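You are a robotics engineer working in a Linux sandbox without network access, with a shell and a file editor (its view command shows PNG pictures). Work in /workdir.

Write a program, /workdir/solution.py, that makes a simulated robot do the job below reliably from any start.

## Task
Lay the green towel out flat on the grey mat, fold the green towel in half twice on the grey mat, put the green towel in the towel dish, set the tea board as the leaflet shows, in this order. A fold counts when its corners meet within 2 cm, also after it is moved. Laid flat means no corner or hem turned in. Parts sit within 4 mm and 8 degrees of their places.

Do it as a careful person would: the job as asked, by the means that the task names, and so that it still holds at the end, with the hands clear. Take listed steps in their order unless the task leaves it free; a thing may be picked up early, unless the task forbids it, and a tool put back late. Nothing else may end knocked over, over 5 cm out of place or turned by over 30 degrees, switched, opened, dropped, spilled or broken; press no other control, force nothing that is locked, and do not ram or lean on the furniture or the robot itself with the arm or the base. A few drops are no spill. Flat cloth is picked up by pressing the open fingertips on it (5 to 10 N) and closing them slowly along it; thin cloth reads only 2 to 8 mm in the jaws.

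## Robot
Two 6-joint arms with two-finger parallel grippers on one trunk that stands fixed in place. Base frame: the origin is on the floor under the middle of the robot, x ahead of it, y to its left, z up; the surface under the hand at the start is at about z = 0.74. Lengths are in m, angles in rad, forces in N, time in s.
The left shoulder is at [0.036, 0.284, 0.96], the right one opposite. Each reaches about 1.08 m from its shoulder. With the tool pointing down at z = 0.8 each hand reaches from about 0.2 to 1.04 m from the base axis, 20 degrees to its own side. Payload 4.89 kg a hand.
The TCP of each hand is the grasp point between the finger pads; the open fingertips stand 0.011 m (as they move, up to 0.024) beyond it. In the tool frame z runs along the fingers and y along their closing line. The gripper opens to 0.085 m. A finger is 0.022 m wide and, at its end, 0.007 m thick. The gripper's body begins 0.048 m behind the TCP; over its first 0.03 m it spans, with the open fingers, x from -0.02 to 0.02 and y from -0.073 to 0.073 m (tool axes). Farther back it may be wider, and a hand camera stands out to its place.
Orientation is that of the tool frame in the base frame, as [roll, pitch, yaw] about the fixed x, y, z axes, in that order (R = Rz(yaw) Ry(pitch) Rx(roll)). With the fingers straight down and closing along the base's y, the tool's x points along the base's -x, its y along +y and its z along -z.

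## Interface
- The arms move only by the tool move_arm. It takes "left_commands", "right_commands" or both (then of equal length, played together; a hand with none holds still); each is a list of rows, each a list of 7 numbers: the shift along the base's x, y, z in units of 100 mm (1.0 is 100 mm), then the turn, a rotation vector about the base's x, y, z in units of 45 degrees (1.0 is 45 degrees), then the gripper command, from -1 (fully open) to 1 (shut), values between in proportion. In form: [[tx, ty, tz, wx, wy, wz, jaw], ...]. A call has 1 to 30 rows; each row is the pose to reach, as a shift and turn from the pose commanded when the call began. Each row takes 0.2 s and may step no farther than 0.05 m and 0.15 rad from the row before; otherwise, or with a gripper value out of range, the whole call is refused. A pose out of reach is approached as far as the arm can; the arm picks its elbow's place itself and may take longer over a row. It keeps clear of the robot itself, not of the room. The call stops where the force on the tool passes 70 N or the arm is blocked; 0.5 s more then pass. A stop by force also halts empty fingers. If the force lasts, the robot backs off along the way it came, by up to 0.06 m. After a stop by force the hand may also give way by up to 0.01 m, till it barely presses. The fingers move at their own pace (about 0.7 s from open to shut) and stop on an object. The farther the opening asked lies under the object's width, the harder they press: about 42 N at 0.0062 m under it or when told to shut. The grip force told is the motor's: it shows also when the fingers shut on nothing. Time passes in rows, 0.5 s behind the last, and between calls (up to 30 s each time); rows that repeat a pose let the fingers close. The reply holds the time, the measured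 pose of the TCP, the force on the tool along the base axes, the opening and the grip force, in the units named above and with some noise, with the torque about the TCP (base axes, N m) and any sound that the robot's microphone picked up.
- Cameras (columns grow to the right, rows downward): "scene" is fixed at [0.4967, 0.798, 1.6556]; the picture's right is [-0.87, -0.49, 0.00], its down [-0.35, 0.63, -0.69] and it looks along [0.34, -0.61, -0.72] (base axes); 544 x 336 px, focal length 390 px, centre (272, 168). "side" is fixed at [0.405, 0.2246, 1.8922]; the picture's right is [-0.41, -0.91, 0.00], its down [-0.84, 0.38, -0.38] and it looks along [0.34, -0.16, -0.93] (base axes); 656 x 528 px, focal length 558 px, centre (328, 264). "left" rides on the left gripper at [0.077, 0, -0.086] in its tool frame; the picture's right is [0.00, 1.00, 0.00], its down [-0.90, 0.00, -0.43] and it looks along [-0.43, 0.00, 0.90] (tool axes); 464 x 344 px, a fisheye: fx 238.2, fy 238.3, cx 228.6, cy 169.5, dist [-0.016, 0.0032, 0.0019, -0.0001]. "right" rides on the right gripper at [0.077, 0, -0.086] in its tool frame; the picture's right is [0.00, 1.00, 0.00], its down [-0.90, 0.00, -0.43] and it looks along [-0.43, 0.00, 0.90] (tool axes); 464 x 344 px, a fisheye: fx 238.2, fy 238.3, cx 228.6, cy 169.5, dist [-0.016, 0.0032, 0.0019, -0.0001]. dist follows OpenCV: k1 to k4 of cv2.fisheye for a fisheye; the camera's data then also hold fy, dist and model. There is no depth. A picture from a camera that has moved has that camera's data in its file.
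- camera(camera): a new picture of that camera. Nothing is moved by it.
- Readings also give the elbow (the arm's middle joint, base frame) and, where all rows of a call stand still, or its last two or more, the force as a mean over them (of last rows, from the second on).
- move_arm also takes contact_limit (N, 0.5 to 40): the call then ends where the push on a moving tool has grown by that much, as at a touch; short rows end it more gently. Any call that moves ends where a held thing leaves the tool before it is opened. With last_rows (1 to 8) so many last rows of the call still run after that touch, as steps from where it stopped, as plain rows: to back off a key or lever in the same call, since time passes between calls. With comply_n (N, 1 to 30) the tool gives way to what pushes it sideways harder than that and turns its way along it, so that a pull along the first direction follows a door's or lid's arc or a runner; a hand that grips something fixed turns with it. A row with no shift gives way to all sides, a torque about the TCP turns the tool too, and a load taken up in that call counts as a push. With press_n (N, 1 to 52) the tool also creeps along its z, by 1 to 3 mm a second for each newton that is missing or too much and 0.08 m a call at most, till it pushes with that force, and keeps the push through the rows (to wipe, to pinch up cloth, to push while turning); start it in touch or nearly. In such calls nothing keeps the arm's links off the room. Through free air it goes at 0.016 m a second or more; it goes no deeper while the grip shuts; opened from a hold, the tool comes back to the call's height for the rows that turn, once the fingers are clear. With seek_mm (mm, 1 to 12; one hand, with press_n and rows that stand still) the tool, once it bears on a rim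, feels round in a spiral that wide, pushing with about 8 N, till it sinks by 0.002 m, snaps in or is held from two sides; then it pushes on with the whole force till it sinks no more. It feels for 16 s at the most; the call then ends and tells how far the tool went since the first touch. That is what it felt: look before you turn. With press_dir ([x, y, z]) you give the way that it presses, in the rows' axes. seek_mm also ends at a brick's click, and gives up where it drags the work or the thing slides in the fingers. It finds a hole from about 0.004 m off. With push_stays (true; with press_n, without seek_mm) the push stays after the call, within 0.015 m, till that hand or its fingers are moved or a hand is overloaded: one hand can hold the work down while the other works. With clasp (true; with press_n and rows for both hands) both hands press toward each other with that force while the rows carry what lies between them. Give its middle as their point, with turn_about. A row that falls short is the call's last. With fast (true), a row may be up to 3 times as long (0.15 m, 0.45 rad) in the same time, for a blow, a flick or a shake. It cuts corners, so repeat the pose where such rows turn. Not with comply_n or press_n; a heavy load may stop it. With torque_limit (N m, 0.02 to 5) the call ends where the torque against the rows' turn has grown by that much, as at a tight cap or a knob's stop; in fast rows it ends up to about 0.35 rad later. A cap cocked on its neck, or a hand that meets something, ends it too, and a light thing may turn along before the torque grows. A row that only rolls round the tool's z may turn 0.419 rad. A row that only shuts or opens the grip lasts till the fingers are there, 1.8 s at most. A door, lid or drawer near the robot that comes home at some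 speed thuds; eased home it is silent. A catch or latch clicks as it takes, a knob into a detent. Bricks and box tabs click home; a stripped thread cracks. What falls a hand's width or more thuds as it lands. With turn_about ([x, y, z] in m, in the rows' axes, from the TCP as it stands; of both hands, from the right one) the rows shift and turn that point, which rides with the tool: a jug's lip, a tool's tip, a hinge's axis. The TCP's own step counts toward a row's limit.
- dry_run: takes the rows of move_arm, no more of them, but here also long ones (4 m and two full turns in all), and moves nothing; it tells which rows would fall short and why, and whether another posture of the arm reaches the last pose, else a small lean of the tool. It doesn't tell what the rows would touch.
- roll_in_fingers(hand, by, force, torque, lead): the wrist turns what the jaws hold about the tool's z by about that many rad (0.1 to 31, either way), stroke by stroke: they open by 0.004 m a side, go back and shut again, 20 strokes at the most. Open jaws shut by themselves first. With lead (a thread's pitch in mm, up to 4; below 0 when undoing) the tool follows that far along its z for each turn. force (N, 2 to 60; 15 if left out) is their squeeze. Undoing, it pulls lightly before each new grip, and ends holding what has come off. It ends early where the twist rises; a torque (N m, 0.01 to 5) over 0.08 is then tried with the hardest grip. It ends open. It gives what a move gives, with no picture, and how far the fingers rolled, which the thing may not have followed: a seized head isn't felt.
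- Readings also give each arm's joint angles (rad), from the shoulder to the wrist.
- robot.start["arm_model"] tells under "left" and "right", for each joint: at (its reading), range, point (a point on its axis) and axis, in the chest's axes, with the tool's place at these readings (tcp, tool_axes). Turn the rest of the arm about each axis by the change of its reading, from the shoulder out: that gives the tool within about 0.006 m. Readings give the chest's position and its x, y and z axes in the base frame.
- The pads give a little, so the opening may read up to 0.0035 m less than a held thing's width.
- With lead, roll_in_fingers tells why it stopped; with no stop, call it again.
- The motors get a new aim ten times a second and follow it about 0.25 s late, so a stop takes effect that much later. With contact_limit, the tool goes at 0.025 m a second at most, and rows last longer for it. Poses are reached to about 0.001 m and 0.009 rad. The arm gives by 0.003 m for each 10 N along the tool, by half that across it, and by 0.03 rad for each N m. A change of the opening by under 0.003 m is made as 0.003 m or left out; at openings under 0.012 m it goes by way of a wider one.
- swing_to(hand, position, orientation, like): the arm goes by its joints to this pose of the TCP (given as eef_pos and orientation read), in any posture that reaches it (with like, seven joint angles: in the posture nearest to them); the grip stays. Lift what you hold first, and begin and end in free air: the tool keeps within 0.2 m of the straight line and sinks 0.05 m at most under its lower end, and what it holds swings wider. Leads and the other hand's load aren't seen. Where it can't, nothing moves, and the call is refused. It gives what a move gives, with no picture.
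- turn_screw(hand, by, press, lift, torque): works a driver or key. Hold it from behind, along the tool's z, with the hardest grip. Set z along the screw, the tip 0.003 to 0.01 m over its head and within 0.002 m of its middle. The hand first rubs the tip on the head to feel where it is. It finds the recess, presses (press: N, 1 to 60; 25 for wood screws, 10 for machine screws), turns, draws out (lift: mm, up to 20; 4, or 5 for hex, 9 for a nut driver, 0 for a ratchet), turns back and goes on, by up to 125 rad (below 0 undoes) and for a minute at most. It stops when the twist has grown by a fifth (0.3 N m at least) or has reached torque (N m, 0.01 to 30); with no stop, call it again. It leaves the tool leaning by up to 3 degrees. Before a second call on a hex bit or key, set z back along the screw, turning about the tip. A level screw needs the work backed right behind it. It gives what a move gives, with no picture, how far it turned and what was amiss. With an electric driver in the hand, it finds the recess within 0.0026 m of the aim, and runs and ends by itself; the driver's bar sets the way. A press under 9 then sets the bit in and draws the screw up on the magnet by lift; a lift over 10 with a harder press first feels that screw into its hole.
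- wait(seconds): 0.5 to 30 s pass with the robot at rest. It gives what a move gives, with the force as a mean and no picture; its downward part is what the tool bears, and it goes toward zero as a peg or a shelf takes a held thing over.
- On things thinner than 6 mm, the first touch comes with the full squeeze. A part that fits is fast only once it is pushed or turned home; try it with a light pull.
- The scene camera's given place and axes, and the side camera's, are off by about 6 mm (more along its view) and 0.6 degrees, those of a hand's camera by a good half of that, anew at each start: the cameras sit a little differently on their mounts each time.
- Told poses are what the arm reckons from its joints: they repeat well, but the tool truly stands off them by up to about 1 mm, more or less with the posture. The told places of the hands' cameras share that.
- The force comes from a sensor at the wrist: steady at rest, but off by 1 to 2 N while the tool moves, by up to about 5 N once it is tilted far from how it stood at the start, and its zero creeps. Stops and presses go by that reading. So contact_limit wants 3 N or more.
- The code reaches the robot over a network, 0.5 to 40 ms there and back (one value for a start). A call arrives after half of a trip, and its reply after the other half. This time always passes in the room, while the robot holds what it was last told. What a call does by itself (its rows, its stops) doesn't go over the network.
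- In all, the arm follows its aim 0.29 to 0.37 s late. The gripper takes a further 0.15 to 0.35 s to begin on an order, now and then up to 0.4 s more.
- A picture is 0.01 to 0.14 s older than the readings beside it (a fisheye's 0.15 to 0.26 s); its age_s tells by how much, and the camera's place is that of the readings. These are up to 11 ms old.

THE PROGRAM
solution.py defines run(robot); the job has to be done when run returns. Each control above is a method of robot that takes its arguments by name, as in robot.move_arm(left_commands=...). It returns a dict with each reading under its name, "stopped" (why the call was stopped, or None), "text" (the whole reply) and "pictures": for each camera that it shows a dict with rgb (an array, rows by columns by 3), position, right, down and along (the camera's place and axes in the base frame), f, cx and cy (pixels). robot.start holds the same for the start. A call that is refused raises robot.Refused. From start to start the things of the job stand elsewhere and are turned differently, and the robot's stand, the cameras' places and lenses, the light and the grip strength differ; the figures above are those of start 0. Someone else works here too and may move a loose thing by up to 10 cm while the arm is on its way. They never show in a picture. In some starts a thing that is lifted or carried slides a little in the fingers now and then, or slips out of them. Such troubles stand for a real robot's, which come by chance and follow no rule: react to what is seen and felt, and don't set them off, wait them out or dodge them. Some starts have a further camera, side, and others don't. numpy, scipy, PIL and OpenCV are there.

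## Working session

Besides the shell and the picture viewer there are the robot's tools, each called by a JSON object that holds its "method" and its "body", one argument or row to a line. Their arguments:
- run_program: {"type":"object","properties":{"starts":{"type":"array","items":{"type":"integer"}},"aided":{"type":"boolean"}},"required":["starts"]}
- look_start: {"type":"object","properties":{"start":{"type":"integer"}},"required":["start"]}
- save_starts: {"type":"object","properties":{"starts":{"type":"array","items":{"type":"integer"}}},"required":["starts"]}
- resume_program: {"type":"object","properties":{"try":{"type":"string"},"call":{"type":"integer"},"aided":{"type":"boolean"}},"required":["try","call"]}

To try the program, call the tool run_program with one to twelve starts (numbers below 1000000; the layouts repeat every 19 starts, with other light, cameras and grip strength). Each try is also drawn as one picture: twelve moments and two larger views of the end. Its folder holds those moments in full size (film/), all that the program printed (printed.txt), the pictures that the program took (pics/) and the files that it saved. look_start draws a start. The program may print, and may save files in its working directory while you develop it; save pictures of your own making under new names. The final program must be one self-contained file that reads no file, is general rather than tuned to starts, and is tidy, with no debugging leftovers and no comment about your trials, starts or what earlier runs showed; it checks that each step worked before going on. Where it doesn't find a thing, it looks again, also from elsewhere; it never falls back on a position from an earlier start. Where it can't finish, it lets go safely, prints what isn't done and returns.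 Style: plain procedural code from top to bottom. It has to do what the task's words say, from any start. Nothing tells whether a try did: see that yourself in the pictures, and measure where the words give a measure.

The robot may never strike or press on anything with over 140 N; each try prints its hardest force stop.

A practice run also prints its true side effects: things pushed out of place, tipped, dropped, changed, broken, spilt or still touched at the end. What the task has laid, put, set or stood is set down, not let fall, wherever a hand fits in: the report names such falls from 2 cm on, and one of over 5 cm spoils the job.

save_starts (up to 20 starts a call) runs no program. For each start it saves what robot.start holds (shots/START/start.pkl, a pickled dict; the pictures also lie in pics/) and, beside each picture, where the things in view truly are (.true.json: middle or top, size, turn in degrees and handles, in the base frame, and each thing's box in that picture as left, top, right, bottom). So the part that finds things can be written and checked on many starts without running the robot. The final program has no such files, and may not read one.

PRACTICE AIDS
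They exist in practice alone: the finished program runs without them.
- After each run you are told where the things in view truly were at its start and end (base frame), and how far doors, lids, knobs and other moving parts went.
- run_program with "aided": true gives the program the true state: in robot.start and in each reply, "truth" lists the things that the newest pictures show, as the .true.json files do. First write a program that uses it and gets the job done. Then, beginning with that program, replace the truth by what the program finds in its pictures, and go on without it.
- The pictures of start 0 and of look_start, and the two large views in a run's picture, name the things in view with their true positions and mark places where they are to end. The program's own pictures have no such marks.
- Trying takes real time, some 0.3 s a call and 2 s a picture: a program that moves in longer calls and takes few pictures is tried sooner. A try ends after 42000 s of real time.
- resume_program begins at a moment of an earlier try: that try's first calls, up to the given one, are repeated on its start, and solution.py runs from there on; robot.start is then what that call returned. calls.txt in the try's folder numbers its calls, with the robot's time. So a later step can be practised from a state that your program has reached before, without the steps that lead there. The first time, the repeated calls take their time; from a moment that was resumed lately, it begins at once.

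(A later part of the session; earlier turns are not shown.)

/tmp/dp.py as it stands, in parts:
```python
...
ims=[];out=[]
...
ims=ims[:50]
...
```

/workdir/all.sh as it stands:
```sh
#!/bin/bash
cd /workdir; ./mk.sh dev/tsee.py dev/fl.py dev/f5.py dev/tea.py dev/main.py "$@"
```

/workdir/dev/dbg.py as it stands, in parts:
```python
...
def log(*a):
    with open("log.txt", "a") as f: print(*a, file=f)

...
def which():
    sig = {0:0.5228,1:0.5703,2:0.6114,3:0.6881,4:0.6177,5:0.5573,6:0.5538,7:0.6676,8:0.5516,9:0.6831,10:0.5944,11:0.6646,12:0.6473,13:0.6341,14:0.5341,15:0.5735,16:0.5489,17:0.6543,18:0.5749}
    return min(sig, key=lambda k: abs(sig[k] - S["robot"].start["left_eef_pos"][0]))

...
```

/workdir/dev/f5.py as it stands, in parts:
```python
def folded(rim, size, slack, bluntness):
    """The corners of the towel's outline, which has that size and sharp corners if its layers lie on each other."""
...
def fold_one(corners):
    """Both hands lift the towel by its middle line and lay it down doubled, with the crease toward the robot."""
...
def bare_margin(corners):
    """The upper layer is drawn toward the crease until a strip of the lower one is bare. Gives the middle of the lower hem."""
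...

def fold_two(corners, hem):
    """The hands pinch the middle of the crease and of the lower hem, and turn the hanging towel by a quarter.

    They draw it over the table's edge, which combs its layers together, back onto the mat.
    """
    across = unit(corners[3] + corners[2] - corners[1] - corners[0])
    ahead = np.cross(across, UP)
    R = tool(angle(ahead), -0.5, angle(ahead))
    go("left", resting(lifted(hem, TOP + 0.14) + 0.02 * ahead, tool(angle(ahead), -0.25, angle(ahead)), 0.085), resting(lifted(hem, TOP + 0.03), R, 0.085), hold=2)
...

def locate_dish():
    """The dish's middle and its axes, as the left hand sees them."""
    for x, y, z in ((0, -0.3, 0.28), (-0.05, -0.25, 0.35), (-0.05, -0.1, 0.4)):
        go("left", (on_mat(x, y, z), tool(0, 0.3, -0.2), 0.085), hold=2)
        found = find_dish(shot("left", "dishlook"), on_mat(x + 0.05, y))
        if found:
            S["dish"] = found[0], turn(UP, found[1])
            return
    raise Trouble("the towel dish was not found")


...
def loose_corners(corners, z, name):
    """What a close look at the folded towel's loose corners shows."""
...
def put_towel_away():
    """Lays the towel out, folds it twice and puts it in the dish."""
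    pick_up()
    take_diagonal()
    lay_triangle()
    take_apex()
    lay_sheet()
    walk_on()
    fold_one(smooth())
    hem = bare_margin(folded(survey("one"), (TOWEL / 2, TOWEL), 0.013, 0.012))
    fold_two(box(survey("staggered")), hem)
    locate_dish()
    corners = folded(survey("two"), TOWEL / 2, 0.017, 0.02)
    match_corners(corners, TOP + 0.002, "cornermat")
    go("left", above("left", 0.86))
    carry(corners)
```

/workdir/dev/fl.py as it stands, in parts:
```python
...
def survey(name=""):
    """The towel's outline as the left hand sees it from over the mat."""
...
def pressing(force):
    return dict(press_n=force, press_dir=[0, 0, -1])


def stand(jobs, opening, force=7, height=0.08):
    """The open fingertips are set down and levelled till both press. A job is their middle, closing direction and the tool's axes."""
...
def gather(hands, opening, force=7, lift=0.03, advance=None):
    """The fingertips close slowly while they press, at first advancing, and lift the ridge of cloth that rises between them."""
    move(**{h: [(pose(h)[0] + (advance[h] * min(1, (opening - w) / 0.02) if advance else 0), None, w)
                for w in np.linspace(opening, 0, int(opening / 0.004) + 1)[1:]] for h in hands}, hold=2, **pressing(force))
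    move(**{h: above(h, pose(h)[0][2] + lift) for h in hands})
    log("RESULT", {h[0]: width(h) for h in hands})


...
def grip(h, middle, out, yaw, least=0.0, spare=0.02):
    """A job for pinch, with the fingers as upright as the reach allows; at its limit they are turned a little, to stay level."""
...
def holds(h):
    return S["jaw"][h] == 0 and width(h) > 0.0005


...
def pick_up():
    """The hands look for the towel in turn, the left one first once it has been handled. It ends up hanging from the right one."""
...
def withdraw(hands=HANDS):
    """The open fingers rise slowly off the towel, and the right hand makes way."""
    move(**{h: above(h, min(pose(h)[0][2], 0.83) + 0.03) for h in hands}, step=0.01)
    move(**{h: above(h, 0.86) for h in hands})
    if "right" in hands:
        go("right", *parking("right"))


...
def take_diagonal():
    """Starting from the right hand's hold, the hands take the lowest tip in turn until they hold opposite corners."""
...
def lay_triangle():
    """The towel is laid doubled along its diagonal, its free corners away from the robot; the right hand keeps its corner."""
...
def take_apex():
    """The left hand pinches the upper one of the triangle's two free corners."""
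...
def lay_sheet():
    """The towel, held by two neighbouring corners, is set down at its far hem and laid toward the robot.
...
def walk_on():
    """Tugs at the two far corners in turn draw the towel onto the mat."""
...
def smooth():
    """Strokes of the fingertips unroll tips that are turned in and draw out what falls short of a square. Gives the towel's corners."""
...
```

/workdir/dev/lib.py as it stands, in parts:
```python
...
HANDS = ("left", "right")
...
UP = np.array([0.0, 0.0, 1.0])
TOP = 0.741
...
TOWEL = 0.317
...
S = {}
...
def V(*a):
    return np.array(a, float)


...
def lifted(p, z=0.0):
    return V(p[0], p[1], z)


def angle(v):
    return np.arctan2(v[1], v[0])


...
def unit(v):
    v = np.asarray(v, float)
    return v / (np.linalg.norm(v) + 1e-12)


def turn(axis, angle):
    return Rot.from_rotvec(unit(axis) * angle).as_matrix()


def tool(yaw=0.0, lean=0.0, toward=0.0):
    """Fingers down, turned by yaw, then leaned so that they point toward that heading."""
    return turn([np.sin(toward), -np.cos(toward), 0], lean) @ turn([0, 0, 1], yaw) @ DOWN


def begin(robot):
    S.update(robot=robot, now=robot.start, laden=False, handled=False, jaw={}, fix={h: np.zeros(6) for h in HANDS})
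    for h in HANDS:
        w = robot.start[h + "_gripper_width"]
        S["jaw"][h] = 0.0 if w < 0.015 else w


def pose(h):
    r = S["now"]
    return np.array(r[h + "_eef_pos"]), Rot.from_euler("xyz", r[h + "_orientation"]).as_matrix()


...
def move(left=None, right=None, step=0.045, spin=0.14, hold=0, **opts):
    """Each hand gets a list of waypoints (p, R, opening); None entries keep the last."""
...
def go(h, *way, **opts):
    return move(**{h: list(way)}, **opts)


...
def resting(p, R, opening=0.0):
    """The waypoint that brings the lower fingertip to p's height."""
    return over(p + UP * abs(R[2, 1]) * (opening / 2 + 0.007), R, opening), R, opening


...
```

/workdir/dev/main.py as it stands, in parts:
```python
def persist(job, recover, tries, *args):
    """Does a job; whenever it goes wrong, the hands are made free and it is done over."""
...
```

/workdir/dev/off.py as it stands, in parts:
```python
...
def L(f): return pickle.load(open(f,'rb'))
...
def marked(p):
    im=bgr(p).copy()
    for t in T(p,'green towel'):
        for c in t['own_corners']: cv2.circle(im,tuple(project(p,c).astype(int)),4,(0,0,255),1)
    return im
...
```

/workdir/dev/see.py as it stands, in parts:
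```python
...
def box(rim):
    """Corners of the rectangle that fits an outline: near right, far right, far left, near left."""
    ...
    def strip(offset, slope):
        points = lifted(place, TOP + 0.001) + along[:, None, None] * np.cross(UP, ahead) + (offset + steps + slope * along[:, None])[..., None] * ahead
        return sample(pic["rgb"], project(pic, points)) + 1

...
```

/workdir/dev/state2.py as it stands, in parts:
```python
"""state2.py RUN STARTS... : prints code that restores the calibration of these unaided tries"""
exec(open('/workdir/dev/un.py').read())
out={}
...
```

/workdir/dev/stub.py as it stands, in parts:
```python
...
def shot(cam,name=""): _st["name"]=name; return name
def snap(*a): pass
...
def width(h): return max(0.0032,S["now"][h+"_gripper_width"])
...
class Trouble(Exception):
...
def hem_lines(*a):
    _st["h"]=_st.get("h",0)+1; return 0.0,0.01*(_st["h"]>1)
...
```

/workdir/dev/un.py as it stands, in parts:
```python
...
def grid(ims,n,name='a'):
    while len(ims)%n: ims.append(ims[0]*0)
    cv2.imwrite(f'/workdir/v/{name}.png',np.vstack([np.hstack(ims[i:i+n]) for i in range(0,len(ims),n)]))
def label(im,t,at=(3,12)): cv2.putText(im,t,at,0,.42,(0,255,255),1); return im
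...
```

```bash
cd /workdir && cat > /tmp/h2.py <<'E'
import sys,glob,re,ast,numpy as np
for d in sorted(glob.glob(f'/workdir/runs/{sys.argv[1]}_start*')):
    try: ls=open(d+'/log.txt').readlines()
    except Exception: continue
    print(d[-3:],end=' ')
    for l in ls:
        m=re.match(r'\s+towel (\w+) open \S+ own (\[\[.*\]\])',l)
        if m:
            c=np.array(ast.literal_eval(m[2]))*1000
            if m[1]=='smooth': o=[int(np.argmax(c@v)) for v in ([1,-1,0],[-1,-1,0],[-1,1,0],[1,1,0])]
            if m[1] in('one','staggered','lifted'): c=c[o]; print(m[1],'%d %d'%(c[0,0]-c[1,0],c[3,0]-c[2,0]),end=' | ')
        m=re.match(r'\s+hem end .* bare (\S+)',l)
        if m: print('b%.0f'%(1000*float(m[1])),end=' ')
        if l.startswith(('OWN','TROUBLE')): print(l.strip())
        m=re.match(r'HANG (\w+) (\[\[.*\]\]) (\S+) (\S+)',l)
        if m:
            q=np.array(ast.literal_eval(m[2]))[o]*1000; s=q[:,[0,2]]
            print('   %-7s'%m[1],'al',*['%4.0f'%v for v in q[:,0]-77],' z',*['%4.0f'%v for v in q[:,2]+158],' out',*['%4.0f'%v for v in q[:,1]],' spread %2.0f'%np.linalg.norm(s[:,None]-s,axis=-1).max(),'%.1f %.1f'%(float(m[3])*1e3,float(m[4])*1e3))
E
python3 /tmp/h2.py 086 | grep -v "up7\|tense\|ldown"
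```

```text
114 TROUBLE the towel does not lie flat on the mat
128 one 1 1 | b13 b11 staggered -4 -9 | b6 lifted -3 -13 | OWN [ 0.0671 -0.0008  0.0009] leanR 0.28
   up11    al   -5   -2    6   -7  z   35   30   32   34  out  -74  -83   65   67  spread 13 2.9 2.4
   up14    al   -1    4   -1  -13  z   17    3    3    5  out  -30  -33   31   33  spread 17 2.9 2.4
   up17    al   -2    2   -4  -17  z   16    0   -4    0  out  -25  -27    4   15  spread 22 2.9 2.4
   turned  al   -3    3   -6  -18  z   17    1   -4    0  out  -23  -26   -3    9  spread 23 2.4 2.4
   slack   al   -3    2   -7  -13  z   18    2   -4    2  out  -29  -32  -10   14  spread 22 2.4 2.4
   back    al   -2    4   -5  -16  z   17    1   -4    1  out  -22  -24    4   14  spread 21 2.4 2.4
   back    al   -5    4   -4  -20  z   13    0   -5   -1  out  -25  -27    2   13  spread 24 2.4 2.4
   rup     al  -12   -2  -10  -24  z   15    1   -4    1  out  -20  -23    3   15  spread 22 2.4 2.4
   back    al   -6    5   -3  -17  z   14    1   -4    0  out  -23  -26    2   13  spread 22 2.4 2.4
   back    al   -5    3   -5  -19  z   14    0   -4    0  out  -19  -21    2   13  spread 22 2.4 2.4
   rhigh   al   -0    8   -2  -15  z   16    0   -3    1  out  -16  -15    6   16  spread 24 2.4 2.4
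   back    al   -4    6   -4  -17  z   14    0   -4    0  out  -18  -20    2   13  spread 23 2.4 2.4
   lhigh   al  -15   -6  -18  -23  z   12    3   -1   -1  out  -31  -35  -22    4  spread 18 2.4 2.4
   back    al   -9    2   -7  -18  z   13   -1   -4   -1  out  -18  -19   -0   11  spread 20 2.4 2.4
145 one 36 -2 | b20 b17 b6 b7 TROUBLE the lower layer's hem could not be bared
147 one 3 1 | b12 b7 b10 staggered 0 -8 | b6 lifted -6 -10 | OWN [0.0686 0.     0.0004] leanR 0.3
   up11    al   -5    1    4   -9  z   32   30   30   32  out  -62  -67   68   67  spread 13 2.1 2.3
   up14    al  -16    2   -0  -14  z    3    0    2    4  out  -28  -24   38   37  spread 17 2.1 2.3
   up17    al  -26    1   -4  -23  z   -6   -4   -7   -7  out  -12   -7   12   26  spread 27 2.1 2.3
   turned  al  -29    2   -7  -27  z   -6   -2   -6   -8  out  -14  -11    3   18  spread 31 2.1 2.3
   slack   al  -26    1   -7  -27  z   -7   -2   -6   -9  out  -16  -14   14   20  spread 29 2.1 2.3
   back    al  -27    3   -6  -28  z   -7   -3   -7   -9  out  -10   -6    9   25  spread 32 2.1 2.3
   back    al  -32    4   -7  -30  z   -9   -3   -7   -9  out   -9   -7   11   28  spread 36 2.1 2.3
   rup     al  -38    1  -11  -33  z  -10   -2   -6  -11  out  -11   -2   17   23  spread 40 2.1 2.3
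   back    al  -29    5   -8  -33  z   -7   -2   -6  -11  out  -10   -9   10   23  spread 39 2.1 2.3
   back    al  -29    4   -8  -33  z   -7   -3   -7  -11  out  -11  -11   10   26  spread 38 2.1 2.3
   rhigh   al  -24    9   -3  -26  z   -6   -2   -5   -8  out  -10   -6   10   20  spread 35 2.1 2.3
   back    al  -30    4   -8  -31  z   -8   -3   -8  -10  out  -11  -11   10   24  spread 36 2.1 2.3
   lhigh   al  -35   -5  -17  -38  z   -7   -0   -5  -10  out  -19  -14    1   32  spread 35 2.1 2.3
   back    al  -31    2  -10  -35  z   -7   -3   -7  -13  out  -10  -11    8   18  spread 38 2.1 2.3
148 one -1 3 | b6 b9 staggered -4 -11 | b6 lifted -8 -16 | OWN [ 0.0689 -0.      0.0001] leanR 0.28
   up11    al  -19   -9  -13  -34  z   32   30   30   32  out  -53  -66   73   71  spread 25 0.0 2.5
   up14    al  -37  -25  -46  -70  z    2    0    0    2  out  -20  -45   64   51  spread 45 0.0 2.5
   up17    al  -78  -70  -90 -110  z  -25  -35  -35  -29  out   -6  -40   35   14  spread 40 0.0 2.5
   turned  al  -84 -129 -149 -136  z  -26  -31  -71  -32  out   -2  -51   -1   -5  spread 79 0.0 2.5
   slack   al  -81 -132 -143 -130  z  -27  -61  -70  -31  out   -6  -43   -8  -11  spread 75 0.0 2.5
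   back    al  -87 -140 -151 -138  z  -27  -61  -71  -31  out   -7  -41   -5  -10  spread 78 0.0 2.5
   back    al  -88 -140 -151 -138  z  -26  -61  -70  -30  out   -6  -41   -6  -10  spread 77 0.0 2.5
   rup     al  -92 -163 -171 -153  z  -34  -61  -69  -36  out   -8  -41   -4  -11  spread 86 0.0 2.5
   back    al  -78 -152 -154 -134  z  -25  -61  -71  -31  out   -4  -41   -5  -13  spread 89 0.0 2.5
   back    al  -78 -152 -154 -134  z  -25  -61  -71  -31  out   -4  -41   -5  -12  spread 89 0.0 2.5
   rhigh   al  -15  -76  -82  -66  z    3  -64  -61  -24  out  -13   -9    4  -10  spread 93 0.0 2.5
   back    al  -75 -149 -153 -119  z  -24  -76  -71  -34  out   -5  -18   -7   -8  spread 91 0.0 2.5
   lhigh   al -178 -283 -275 -219  z  -20  -33  -29   -4  out  -27    5   21   -6  spread 106 0.0 2.5
   back    al  -89 -177 -178 -143  z  -25  -78  -70  -31  out  -14    1   15   -6  spread 103 0.0 2.5
149 one 1 3 | b3 b11 staggered -7 -1 | b5 lifted -8 -3 | OWN [ 0.0718 -0.0001  0.0007] leanR 0.01
   up11    al   -6    1   11    7  z   32   30   30   32  out  -71  -74   62   58  spread 17 3.7 8.4
   up14    al   -8   -2    4    2  z    7    0    3    8  out  -32  -28   26   25  spread 13 3.7 8.4
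   up17    al  -11   -5    1    2  z    3   -5   -3    6  out  -18   -4    3    7  spread 13 3.7 8.4
   turned  al  -15  -12    3    0  z    3   -5   -4    2  out  -22   -2    2    4  spread 19 3.7 1.9
   slack   al  -14  -12    3    5  z    3   -6   -3    4  out  -16    8   10   12  spread 20 3.7 1.9
   back    al  -15  -11    3   -1  z    2   -4   -4    2  out  -18    0    4    8  spread 19 3.7 1.9
   back    al  -15  -16   -1   -2  z    2   -8   -7    0  out  -18    0    2    6  spread 17 3.7 1.9
   rup     al  -16  -17   -2   -3  z    2   -8   -7    0  out  -18   -0    2    6  spread 17 3.7 1.9
   back    al  -17  -18   -3   -3  z    2   -9   -7    0  out  -18   -0    2    6  spread 17 3.7 1.9
   back    al  -15  -16   -3   -2  z    2   -9   -7    1  out  -18   -2    2    4  spread 17 3.7 1.9
   rhigh   al  -11  -12    1    3  z    3   -8   -6    4  out  -26  -14   -2    4  spread 19 3.7 1.9
   back    al  -15  -17   -3   -2  z    2   -9   -7    0  out  -20   -2    2    6  spread 17 3.7 1.9
   lhigh   al  -31  -24  -12   -8  z    3   -9   -8   -1  out  -24   -8   -2    6  spread 24 3.7 1.9
   back    al  -17  -18   -5   -4  z    2  -10   -7    0  out  -20   -2    0    4  spread 17 3.7 1.9
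150 one -16 2 | b4 b12 staggered -16 -2 | b7 lifted -17 -2 | OWN [ 0.0713 -0.0008  0.0009] leanR 0.62
   up11    al  -18   -3    6    4  z   36   30   30   33  out  -54  -78   54   54  spread 24 3.6 2.4
   up14    al  -18   -1   -2   -4  z   23    0    2    6  out  -10  -20    6   15  spread 28 3.6 2.4
   up17    al  -12    1   -5   -6  z    6   -3   -1    4  out   -7   -6   -4   10  spread 16 3.2 2.4
   turned  al  -10    2   -4   -6  z    7   -3    0    4  out  -13  -14  -12    2  spread 16 3.2 2.4
   slack   al  -10    1   -8   -6  z    9   -1    1    6  out  -19  -18  -14   -0  spread 15 3.2 2.4
   back    al   -8    3   -4   -5  z    7   -3    0    4  out   -9   -9   -7    7  spread 15 3.2 2.4
   back    al  -11    2   -4   -8  z    7   -3   -1    3  out  -11   -9   -7    6  spread 16 3.2 2.4
   rup     al  -21   -5  -11  -19  z    6   -4   -1    2  out   -8   -6   -4    9  spread 19 3.2 2.4
   back    al  -17    4   -2  -17  z    6   -2    1    4  out  -10   -8   -5   10  spread 22 3.2 2.4
   back    al  -16    4   -2  -18  z    5   -3    0    3  out   -9   -8   -6   12  spread 23 3.2 2.4
   rhigh   al  -12    8    3  -11  z    7   -2    1    8  out   -5   -2   -0   22  spread 23 3.2 2.4
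   back    al  -16    5   -1  -17  z    6   -2    0    4  out  -10   -9   -7   12  spread 23 3.2 2.4
   lhigh   al  -27   -4  -11  -24  z    7   -2    0    2  out  -24  -22  -18   -3  spread 24 3.2 2.4
   back    al  -19    2   -4  -19  z    5   -3   -1    3  out  -11  -10   -8    8  spread 22 3.2 2.4
152 one -1 -1 | b7 b7 b9 staggered -4 -3 | b6 lifted -7 -4 | OWN [0.0689 0.0002 0.0011] leanR 0.32
   up11    al  -10   -4    1   -4  z   32   30   30   32  out  -71  -76   68   68  spread 11 3.1 1.9
   up14    al   -9   -3   -3   -8  z    7    0    0    6  out  -28  -27   32   39  spread 10 3.1 1.9
   up17    al  -11   -5   -3  -17  z    4   -3   -5    1  out  -16   -5    5   29  spread 15 3.1 1.9
   turned  al  -12   -7   -5  -20  z    4   -4   -5    1  out  -13   -7    6   26  spread 16 3.1 1.9
   slack   al  -10   -5   -4  -19  z    6   -3   -3    2  out  -17   -7    7   25  spread 16 3.1 1.9
   back    al   -9   -5   -3  -18  z    6   -3   -4    1  out  -17  -12    3   23  spread 16 3.1 1.9
   back    al  -11   -6   -5  -20  z    5   -3   -4    1  out  -17  -13    1   22  spread 16 3.1 1.9
   rup     al  -19  -16  -14  -27  z    4   -4   -4    0  out  -12    1    3   22  spread 14 3.1 1.9
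   back    al  -12   -9   -2  -19  z    4   -4   -4    2  out   -9    5    6   25  spread 18 3.1 1.9
   back    al  -15  -12   -3  -18  z    4   -4   -5    1  out   -9    5    9   24  spread 16 3.1 1.9
   rhigh   al   -7   -5    2  -13  z    6   -4   -4    1  out  -19    1    4   16  spread 16 3.1 1.9
   back    al  -12  -10   -2  -18  z    4   -4   -4    2  out   -8    8   12   25  spread 17 3.1 1.9
   lhigh   al  -26  -21  -12  -54  z    5   -3   -2   12  out   12   21   26   49  spread 45 3.1 1.9
   back    al  -16  -12   -3  -19  z    4   -4   -4    1  out   -8    6    9   25  spread 17 3.1 1.9
153 one 1 2 | b6 b10 staggered -7 -1 | b4 lifted -11 -1 | OWN [ 0.0703 -0.001   0.0003] leanR 0.58
   up11    al   -8    3   11    6  z   32   30   30   32  out  -79  -82   65   58  spread 19 2.7 2.4
   up14    al   -5    7    5   -2  z    5    1    1    9  out  -30  -28   30   30  spread 13 2.7 2.4
   up17    al   -6    6    5   -5  z    4   -2   -2    6  out  -19   -6   14   19  spread 13 2.7 2.4
   turned  al   -5    5    4   -6  z    5   -2   -2    6  out  -24  -10   14   14  spread 14 2.7 2.4
   slack   al   -5    7    7   -5  z    7   -1    2    9  out  -33   -9   30   27  spread 16 2.7 2.4
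   back    al   -4    6    5   -5  z    5   -2   -1    6  out  -16   -4   16   16  spread 14 2.7 2.4
   back    al   -5    4    4   -8  z    5   -2   -2    5  out  -21   -8   14   17  spread 14 2.7 2.4
   rup     al  -14   -2   -4  -19  z    4   -2   -2    5  out  -19   -9    6   22  spread 18 2.7 2.4
   back    al   -5    7    7   -8  z    5   -2   -3    5  out  -19   -5    9   17  spread 17 2.7 2.4
   back    al   -5    5    5   -9  z    5   -2   -1    6  out  -22   -5   14   18  spread 16 2.7 2.4
   rhigh   al   -3    9   10   -7  z    6   -2   -1    6  out  -16   -9    2   16  spread 18 2.7 2.4
   back    al   -7    6    6   -9  z    4   -2   -3    5  out  -20  -10   -9   17  spread 17 2.7 2.4
   lhigh   al  -15   -4   -2  -17  z    3   -2   -3    4  out  -21   -7   -6   14  spread 17 2.7 2.4
   back    al   -9    1    4  -11  z    3   -2   -2    5  out  -16   -8   -7   16  spread 17 2.7 2.4
154 one 3 2 | b15 b4 b6 b10 staggered -5 -4 | b8 lifted -6 -6 | OWN [ 0.068 -0.001 -0.   ] leanR 0.29
   up11    al  -10   -7  -16  -23  z   32   30   30   31  out  -75  -76   55   60  spread 16 3.3 3.6
   up14    al   -8   -5  -12  -20  z    5    0   15   13  out  -31  -26    1    8  spread 19 3.3 3.6
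   up17    al   -7   -5  -21  -27  z    0   -5    6    5  out  -12   -7    5   14  spread 24 3.3 3.6
   turned  al   -7   -6  -23  -28  z    3   -4    6    6  out  -23  -13    1   13  spread 24 3.3 3.3
   slack   al    1   -6  -26  -29  z    4   -3   -1    3  out  -11   -7   -4    6  spread 30 2.6 3.3
   back    al   -4   -4  -22  -26  z    3   -3    7    7  out  -16   -8    3   13  spread 24 3.3 3.3
   back    al   -4   -4   -4   -8  z    2   -4   -2    4  out  -17   -7    5   12  spread  9 2.6 3.3
   rup     al  -12  -12  -10  -15  z    0   -4   -1    4  out  -14   -3    4   11  spread  9 3.3 3.3
   back    al   -4   -4   -4   -9  z    3   -3   -2    5  out  -17   -8    1    9  spread  9 2.6 3.3
   back    al   -4   -3   -3   -8  z    3   -4   -2    6  out  -19  -11    5    9  spread 11 2.6 3.3
   rhigh   al   -2   -2   -1   -2  z    4   -4   -2    8  out  -18   -3    5   16  spread 11 2.6 3.3
   back    al   -5   -4   -4   -8  z    3   -4   -2    6  out  -21  -11    4    9  spread 11 2.6 3.3
   lhigh   al  -33  -11   -7  -29  z   10   -1   -4    2  out  -53  -32    3    9  spread 29 2.6 3.3
   back    al   -5   -4   -4  -13  z    2   -4   -2    4  out  -20  -12    2    7  spread 12 2.6 3.3
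```

```bash
cd /workdir; rm -f v/a.png && cat > /tmp/b3.py <<'E'
exec(open('/workdir/dev/un.py').read())
i=sys.argv.index('--'); ims=[]
for s in sys.argv[2:i]:
    for n in sys.argv[i+1:]:
        fs=sorted(glob.glob(f'/workdir/runs/{sys.argv[1]}_start{s}/k*_{n}.pkl'))
        if not fs: ims.append(np.zeros((280,310,3),np.uint8)); continue
        p=L(fs[-1]); im=marked(p)[100:300,120:340] if n[0]!='r' else marked(p)[:,40:420]; im=cv2.resize(im,(310,280),interpolation=cv2.INTER_CUBIC)
        ims.append(label(np.clip(255*(im/255.)**.6,0,255).astype(np.uint8),s+' '+n))
grid(ims,len(sys.argv)-i-1)
E
python3 /tmp/b3.py 086 147 148 128 149 -- hem stood lifted up7 up14
```

```text
(no output)
```

View /workdir/v/a.png

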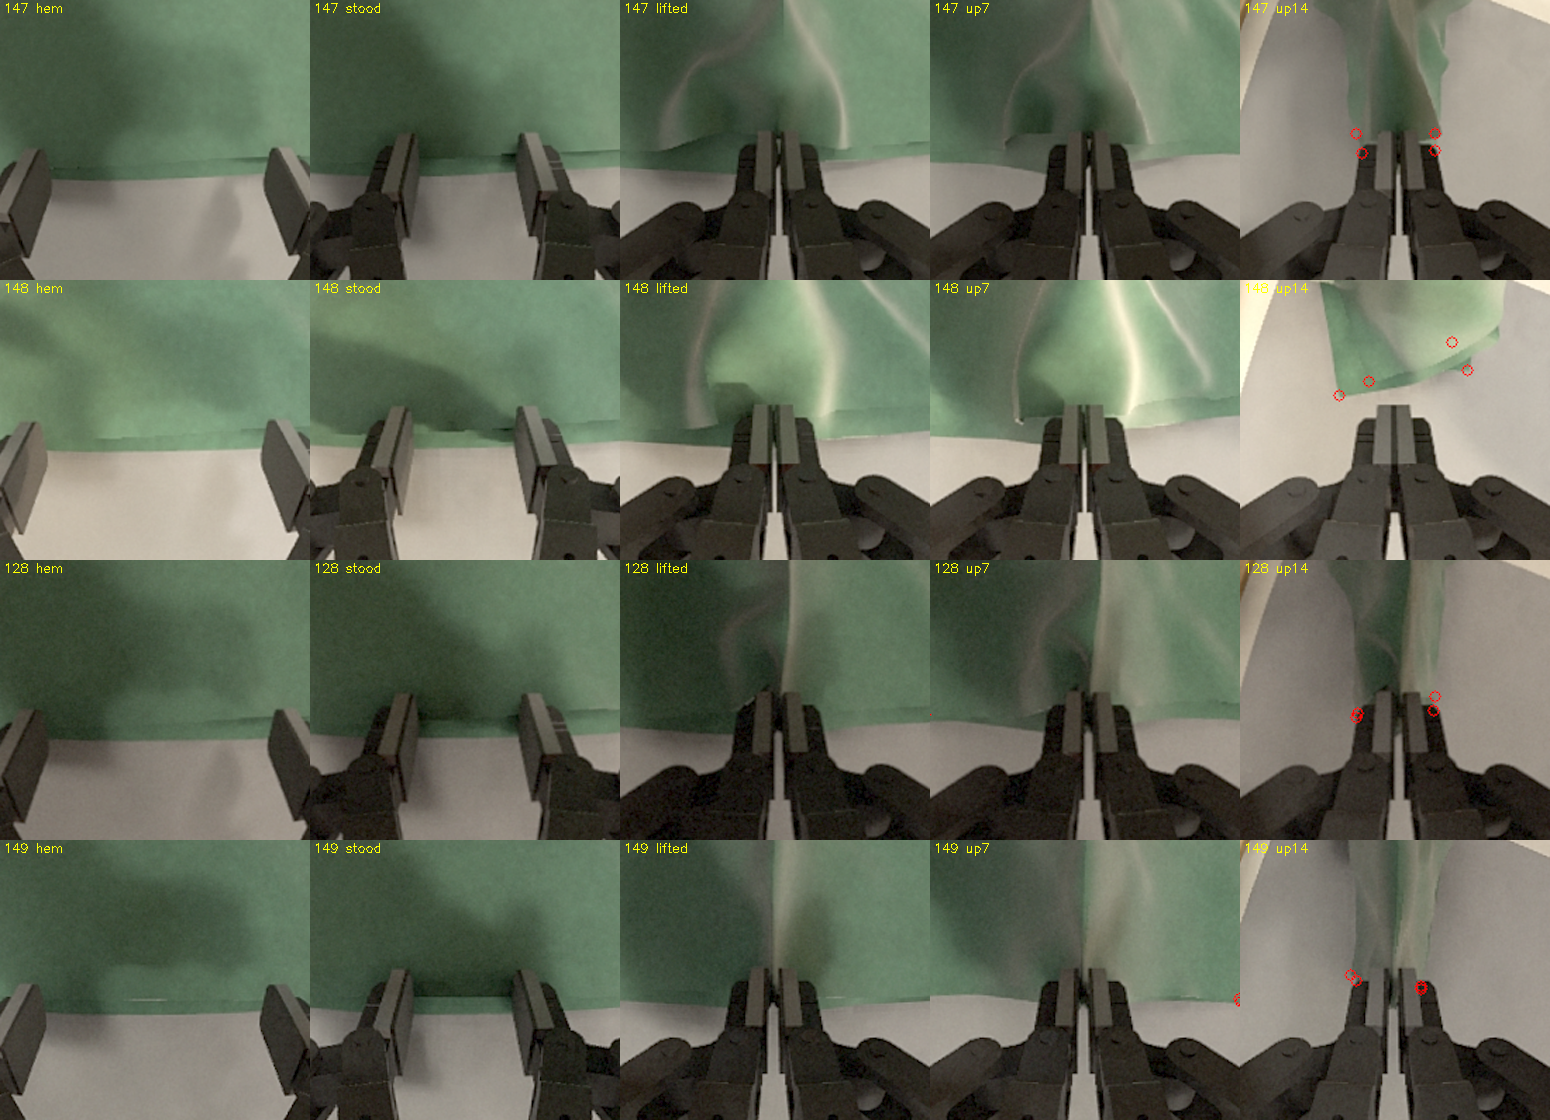

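```bash
cd /workdir && cat dev/state.py; cat dev/e31.py 2>/dev/null | head -40; grep -n "camera" runs/086_start147/calls.txt | sed -n '28,40p'; ls runs/086_start147 | grep -n "one\|stagg\|hem\|smooth"
```

```text
"""state.py RUN STARTS... : prints code that restores the calibration of these tries"""
import sys, pickle, glob, re, numpy as np
run=sys.argv[1]; out={}
for s in sys.argv[2:]:
    d=f'/workdir/runs/{run}_start{s}'; st={}
    for h in ('left','right'):
        p=pickle.load(open(sorted(glob.glob(d+f'/k*_{h}_*.pkl'))[-1],'rb')); st[h]=p['fix'].round(5).tolist(); st['mat']=p['mat'].round(4).tolist()
    m=re.search(r'^board \[\s*(\S+)\s+(\S+).*\] (\S+) (\S+)',open(d+'/log.txt').read(),re.M)
    y,a=float(m[2]),float(m[3]); st['edge']=round(float(max(st['mat'][1]-.195,y+abs(np.sin(a))*.088+abs(np.cos(a))*.069+.03)),3)
    st['sig']=[t for f in sorted(glob.glob(d+'/k*.pkl')) for t in (pickle.load(open(f,'rb'))['truth'] or []) if t['name']=='tea board'][0]; st['sig']=st['sig'].get('centre') or st['sig'].get('middle')
    out[int(s)]=st
print('_STATE =',out)
print('''def restore():
    t = truth("tea board", S["robot"].camera(camera="scene"))[0]; n = min(_STATE, key=lambda k: np.linalg.norm(V(*_STATE[k]["sig"]) - (t.get("centre") or t.get("middle")))); log("start", n); S["n"] = n
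    st = _STATE[n]; S["front"] = st["mat"][0] - 0.243; S["side"] = st["mat"][1] - 0.68; S["lane"] = max(min(st["mat"][1] - 0.03, 0.4), st["edge"] - 0.008 + TOWEL / 2); S["mat"] = V(*st["mat"]); S["edge"] = st["edge"]; S["fix"] = {h: V(*st[h]) for h in HANDS}
''')


def closeup(c, out, name):
    place = c - 0.03 * out
    go("left", above("left", 0.86), tips("left", lifted(c, TOP + 0.06) + [-0.04, 0.0, 0], 0.0, 0.085, least=0.15), hold=3)
    snap("left", name)
    go("left", above("left", 0.86), tips("left", lifted(c, TOP + 0.04) + [-0.0, -0.03, 0], -1.5, 0.085), hold=3)
    snap("left", name)


def report(name):
    rim = survey(name)
    corners, sides, blunt = measure(rim)
    k = np.linalg.norm(S["own"][:, :2] - corners[1][:2], axis=1).argmin()
    print(name, sides.round(3), "blunt %.4f turned %.4f" % (blunt, turned_in(rim)), "box", corners[1].round(3), "true", S["own"][k])
    return rim, corners


def run(robot):
    begin(robot); restore()
    rim, corners = report("walk")
    out = unit(corners[1] - corners[3])
    edge = lifted(rim[np.linalg.norm(rim - corners[1][:2], axis=1).argmin()])
    edge = corners[1] + out * ((edge - corners[1]) @ out)
    tug(edge - 0.008 * out, -0.025 * out, 4, 0.0)
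    rim, _ = report("walk")
    closeup(corners[1], out, "close")
    tug(edge - 0.029 * out, 0.025 * out, 4, 0.0)
    rim, _ = report("walk")
    closeup(corners[1], out, "close")
113:113 221.0 s camera
123:123 237.6 s camera
133:133 264.2 s camera
135:135 267.9 s camera
138:138 270.6 s camera
143:143 281.0 s camera
145:145 286.4 s camera
152:152 302.0 s camera
159:159 317.6 s camera
161:161 323.0 s camera
163:163 325.7 s camera
176:176 346.2 s camera
177:177 346.2 s camera
31:k028_left_smooth.pkl
32:k029_left_smooth.pkl
36:k033_left_one.pkl
40:k037_left_staggered.pkl
41:k038_left_hem.pkl
```

```bash
cd /workdir && python3 - <<'E'
s=open('dev/f5.py').read()
a=s.index('def fold_two'); b=s.index('def locate_dish')
s=s[:a]+'''def pinch_middle(corners, hem):
    """The right hand pinches the middle of the crease, the left one both hems, standing on the lower. Gives the place between them."""
    across = unit(corners[3] + corners[2] - corners[1] - corners[0])
    ahead = np.cross(across, UP)
    R = tool(angle(ahead), -0.27, angle(ahead))
    go("left", resting(lifted(hem, TOP + 0.14) + 0.02 * ahead, R, 0.085), resting(lifted(hem, TOP + 0.03), turn(across, 0.23) @ R, 0.085), hold=2)
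    hem, crease = hem + (hem_lines(shot("left", "hem"), hem, ahead)[0] - 0.0005) * ahead, (corners[0] + corners[3]) / 2 + 0.009 * ahead
    go("left", (lifted(hem, TOP + 0.14) + 0.02 * ahead + 0.03 * across, R, S["wide"]))
    job = grip("right", crease, across, angle(ahead), 0.3, 0.014)
    go("right", resting(lifted(crease, TOP + 0.075) - 0.03 * ahead - 0.1 * across, job[2], S["wide"]))
    stand({"right": job}, S["wide"], height=0.05)
    for hands in (HANDS, ["left"], ["left"], ["left"]):
        stand({"left": (hem, across, R)}, S["wide"])
        move(**{h: (None,) for h in hands}, hold=2, **pressing(7))
        snap("left", "stood")
        gather(hands, S["wide"], lift=0.006)
        snap("left", "ridge")
        if holds("left"):
            break
        hem = hem - 0.0015 * ahead
    if not all(map(holds, HANDS)):
        raise Trouble("the folded towel's middle line could not be pinched")
    return (hem + crease) / 2, angle(ahead)


def fold_two(middle, yaw):
    """Moving as one, the hands lift the towel, turn it by a quarter and draw it over the table's edge, which combs its layers together."""
    held = {h: pose(h) for h in HANDS}

    def both(way, opening=0.0):
        spins = [turn(UP, t * (np.pi / 2 - yaw)) for _, _, t in way]
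        return {h: [(lifted(p, z) + spin @ (held[h][0] - middle), spin @ held[h][1], opening) for (p, z, _), spin in zip(way, spins)] for h in HANDS}

    def at(*way):
        return [(V(S["mat"][0] + x, S["edge"] + 0.085, 0), z, 1) for x, z in way]

    goal = at((-0.13, 0))[0][0]
    move(**both([(middle + (goal - middle) * shift, z, t) for shift, z, t in
                 ((0, 0.024, 0), (0.15, 0.065, 0), (0.8, 0.115, 0.15), (1, 0.165, 0.4), (1, 0.17, 0.7), (1, 0.17, 1))]), step=0.03, spin=0.1)
    if not all(map(holds, HANDS)):
        raise Trouble("the towel slipped out of the fingers")
    move(**both(at((-0.29, 0.165), (-0.3, 0.095))), step=0.04, hold=2)
    snap("left", "hung"); log("BITE", width("left"), width("right"))
    move(**both(at((-0.19, 0.09), (-0.115, 0.05), (-0.065, 0.012), (-0.05, 0.002))), step=0.025, hold=1)
    snap("left", "placed")
    move(**both(at((-0.06 + S["wide"] / 2, 0.004)), 0.024), hold=4)
    withdraw()


'''+s[b:]
s=s.replace('fold_two(box(survey("staggered")), hem)','fold_two(*pinch_middle(box(survey("staggered")), hem))')
open('dev/f5.py','w').write(s)
E
cat > dev/e34.py <<'E'


def put_towel_away():
    pick_up()
    take_diagonal()
    lay_triangle()
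    take_apex()
    lay_sheet()
    walk_on()
    fold_one(smooth())
    hem = bare_margin(folded(survey("one"), (TOWEL / 2, TOWEL), 0.013, 0.012))
    fold_two(*pinch_middle(box(survey("staggered")), hem))
    S["done"] = True
    loose_corners(folded(survey("two"), TOWEL / 2, 0.04, 0.04), TOP + 0.002, "cornermat")


def run(robot):
    begin(robot)
    S["wide"] = 0.06 if which() % 2 else 0.04
    log("VARIANT", S["wide"])
    with contextlib.suppress(Trouble):
        persist(locate_mat, None, 3)
        persist(put_towel_away, None, 1)
E
./all.sh dev/e34.py && for i in 0 1 6 7 9 16; do python3 dev/fake.py $i; grep -h "TROUBLE\|INFEAS" /tmp/fake/log.txt; done; cat dev/stub.py
```

```text
0 ok 430 gap [0.051, 44.0, 5.0, 3.0] spare {'left': [0.018, 124.0], 'right': [0.008, 11.0]}
1 ok 432 gap [0.051, 44.0, 5.0, 3.0] spare {'left': [0.028, 124.0], 'right': [0.007, 23.0]}
6 ok 431 gap [0.03, 44.0, 5.0, 3.0] spare {'left': [0.014, 124.0], 'right': [0.017, 11.0]}
("a place is out of the right arm's reach",) ['return job(*args)', 'fold_two(*pinch_middle(box(survey("staggered")), hem))', 'move(**both(at((-0.19, 0.09), (-0.115, 0.05), (-0.065, 0.012']
INFEASIBLE right [0.746 0.281 0.783] {'end': [0.78, -0.014, 0.972], 'wrist': [0.8, 0.152, 0.98], 'spare': -0.009, 'bend': 0.066, 'roll': 1.431, 'skew': 0.577}
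put_towel_away, attempt 1: a place is out of the right arm's reach
('put_towel_away failed 1 times',) []
trouble t=414.6 wall=4  | l [0.51, 0.4316, 0.8657] F[0.0, 0.0, 0.0] w=0.0015 | r [0.5107, 0.2812, 0.8664] F[0.0, 0.0, 0.0] w=0.0015
7 ok 415 gap [0.066, 74.0, 0.0, 4.0] spare {'left': [0.034, 133.0], 'right': [0.001, 12.0]}
INFEASIBLE right [0.746 0.281 0.783] {'end': [0.78, -0.014, 0.972], 'wrist': [0.8, 0.152, 0.98], 'spare': -0.009, 'bend': 0.066, 'roll': 1.431, 'skew': 0.577}
TROUBLE a place is out of the right arm's reach
9 ok 430 gap [0.062, 44.0, 5.0, 3.0] spare {'left': [0.029, 124.0], 'right': [0.005, 23.0]}
16 ok 431 gap [0.041, 44.0, 5.0, 3.0] spare {'left': [0.011, 124.0], 'right': [0.007, 11.0]}
import json as _j, glob as _g
_st={"k":0}
_my=truth("grey mat",_fake.start)[0]["top"][1]
def shot(cam,name=""): _st["name"]=name; return name
def snap(*a): pass
def find_mat(p,c): return V(.81,_my,0),0.0
def find_dish(p,c): return V(.885,_my-.343,0),0.0
def find_board(p,c): return V(.67,.113 if which() in (1,4) else _my-.315,0),1.6
def calibrate(p,m,y,d): return np.zeros(6),m,y
def towel_mask(pic,c,half,z):
    t=truth("green towel",_fake.start)[0]["centre"] if not _st.get("again") else _st["again"]; X,Y=np.meshgrid(*[np.arange(-half,half,.001)]*2)
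    return np.hypot(X+c[0]-t[0],Y+c[1]-t[1])<.07
def hanging_tip(pics,top):
    _st["k"]+=1
    return top-[0,0,(.3 if top[1]<_my-.2 and top[0]>.72 else .33 if _st["k"]<4 and _st.get("twice") else .42)]
_st["twice"]=True
def outline(pic, c, *a, **k):
    x,y=.77,_my-.01; way=1
    if pic=="dish" and not _st.get("again"):
        _st["again"]=[(.885,_my-.343),(.7,_my),(.85,_my+.1)][which()%3]; _st["w"]=-1; return None
    if pic=="triangle":
        A=V(0.60,_my-0.2); P=[A,A+0.3*flat(1.36-.78)[:2],A+.424*flat(1.36)[:2]]
    elif pic in ("walk","spread"):
        _st["w"]=_st.get("w",-1)+1; n=_st["w"]; y=S["lane"]; a=min(.938,.82+.05*((n+1)//2)); b=min(.9385,.821+.05*(n//2))
        P=[V(.62,y-.158),V(a,y-.158),V(b,y+.158),V(.62,y+.158)]
    elif pic=="smooth":
        _st["s"]=n=_st.get("s",-1)+1; y=S["lane"]; P=[V(.62,y-.158),V(.936,y-.158),V(.936,y+.158),V(.62,y+.158)]
        if n<4: P[n:n+1]=[P[n]+.02*unit(P[n-1]-P[n]),P[n]+.02*unit(P[(n+1)%4]-P[n])]
        elif n<8: m=(P[n-4]+P[(n-3)%4])/2; P.insert(n-3,m+.022*unit(np.mean(P,0)-m))
    else:
        x0,x1,y0,y1={"dish":(.806,.964,_my-.422,_my-.264),"over":(.55,.81,y-.158,y+.158),"flat":(x-.158,x+.158,y-.158,y+.158),"one":(.607,.771,S["lane"]-.158,S["lane"]+.158),"two":(.615,.778,S["edge"]+.01,S["edge"]+.172)}[pic.replace("staggered","one")]
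        P=[V(x0,y0),V(x1,y0),V(x1,y1),V(x0,y1)]
    n=len(P)
    return np.concatenate([np.linspace(P[i],P[(i+1)%n],int(np.linalg.norm(P[i]-P[(i+1)%n])*1000),endpoint=False) for i in range(n)])
def squeezes(h): return False
def width(h): return max(0.0032,S["now"][h+"_gripper_width"])
_T=Trouble
class Trouble(Exception):
    def __init__(s,*a):
        import traceback; print(a,[f.line[:60] for f in traceback.extract_stack()[2:-2]]); print(open('log.txt').read().split('\n')[-2][:300])
def hem_lines(*a):
    _st["h"]=_st.get("h",0)+1; return 0.0,0.01*(_st["h"]>1)
def set_board(): pass
def splay(p,c,z):
    _st["sp"]=_st.get("sp",0)+1; return c[3]-[0,.015,0],V(0,.015,0),0.02 if _st["sp"]%2 else 0.01
```

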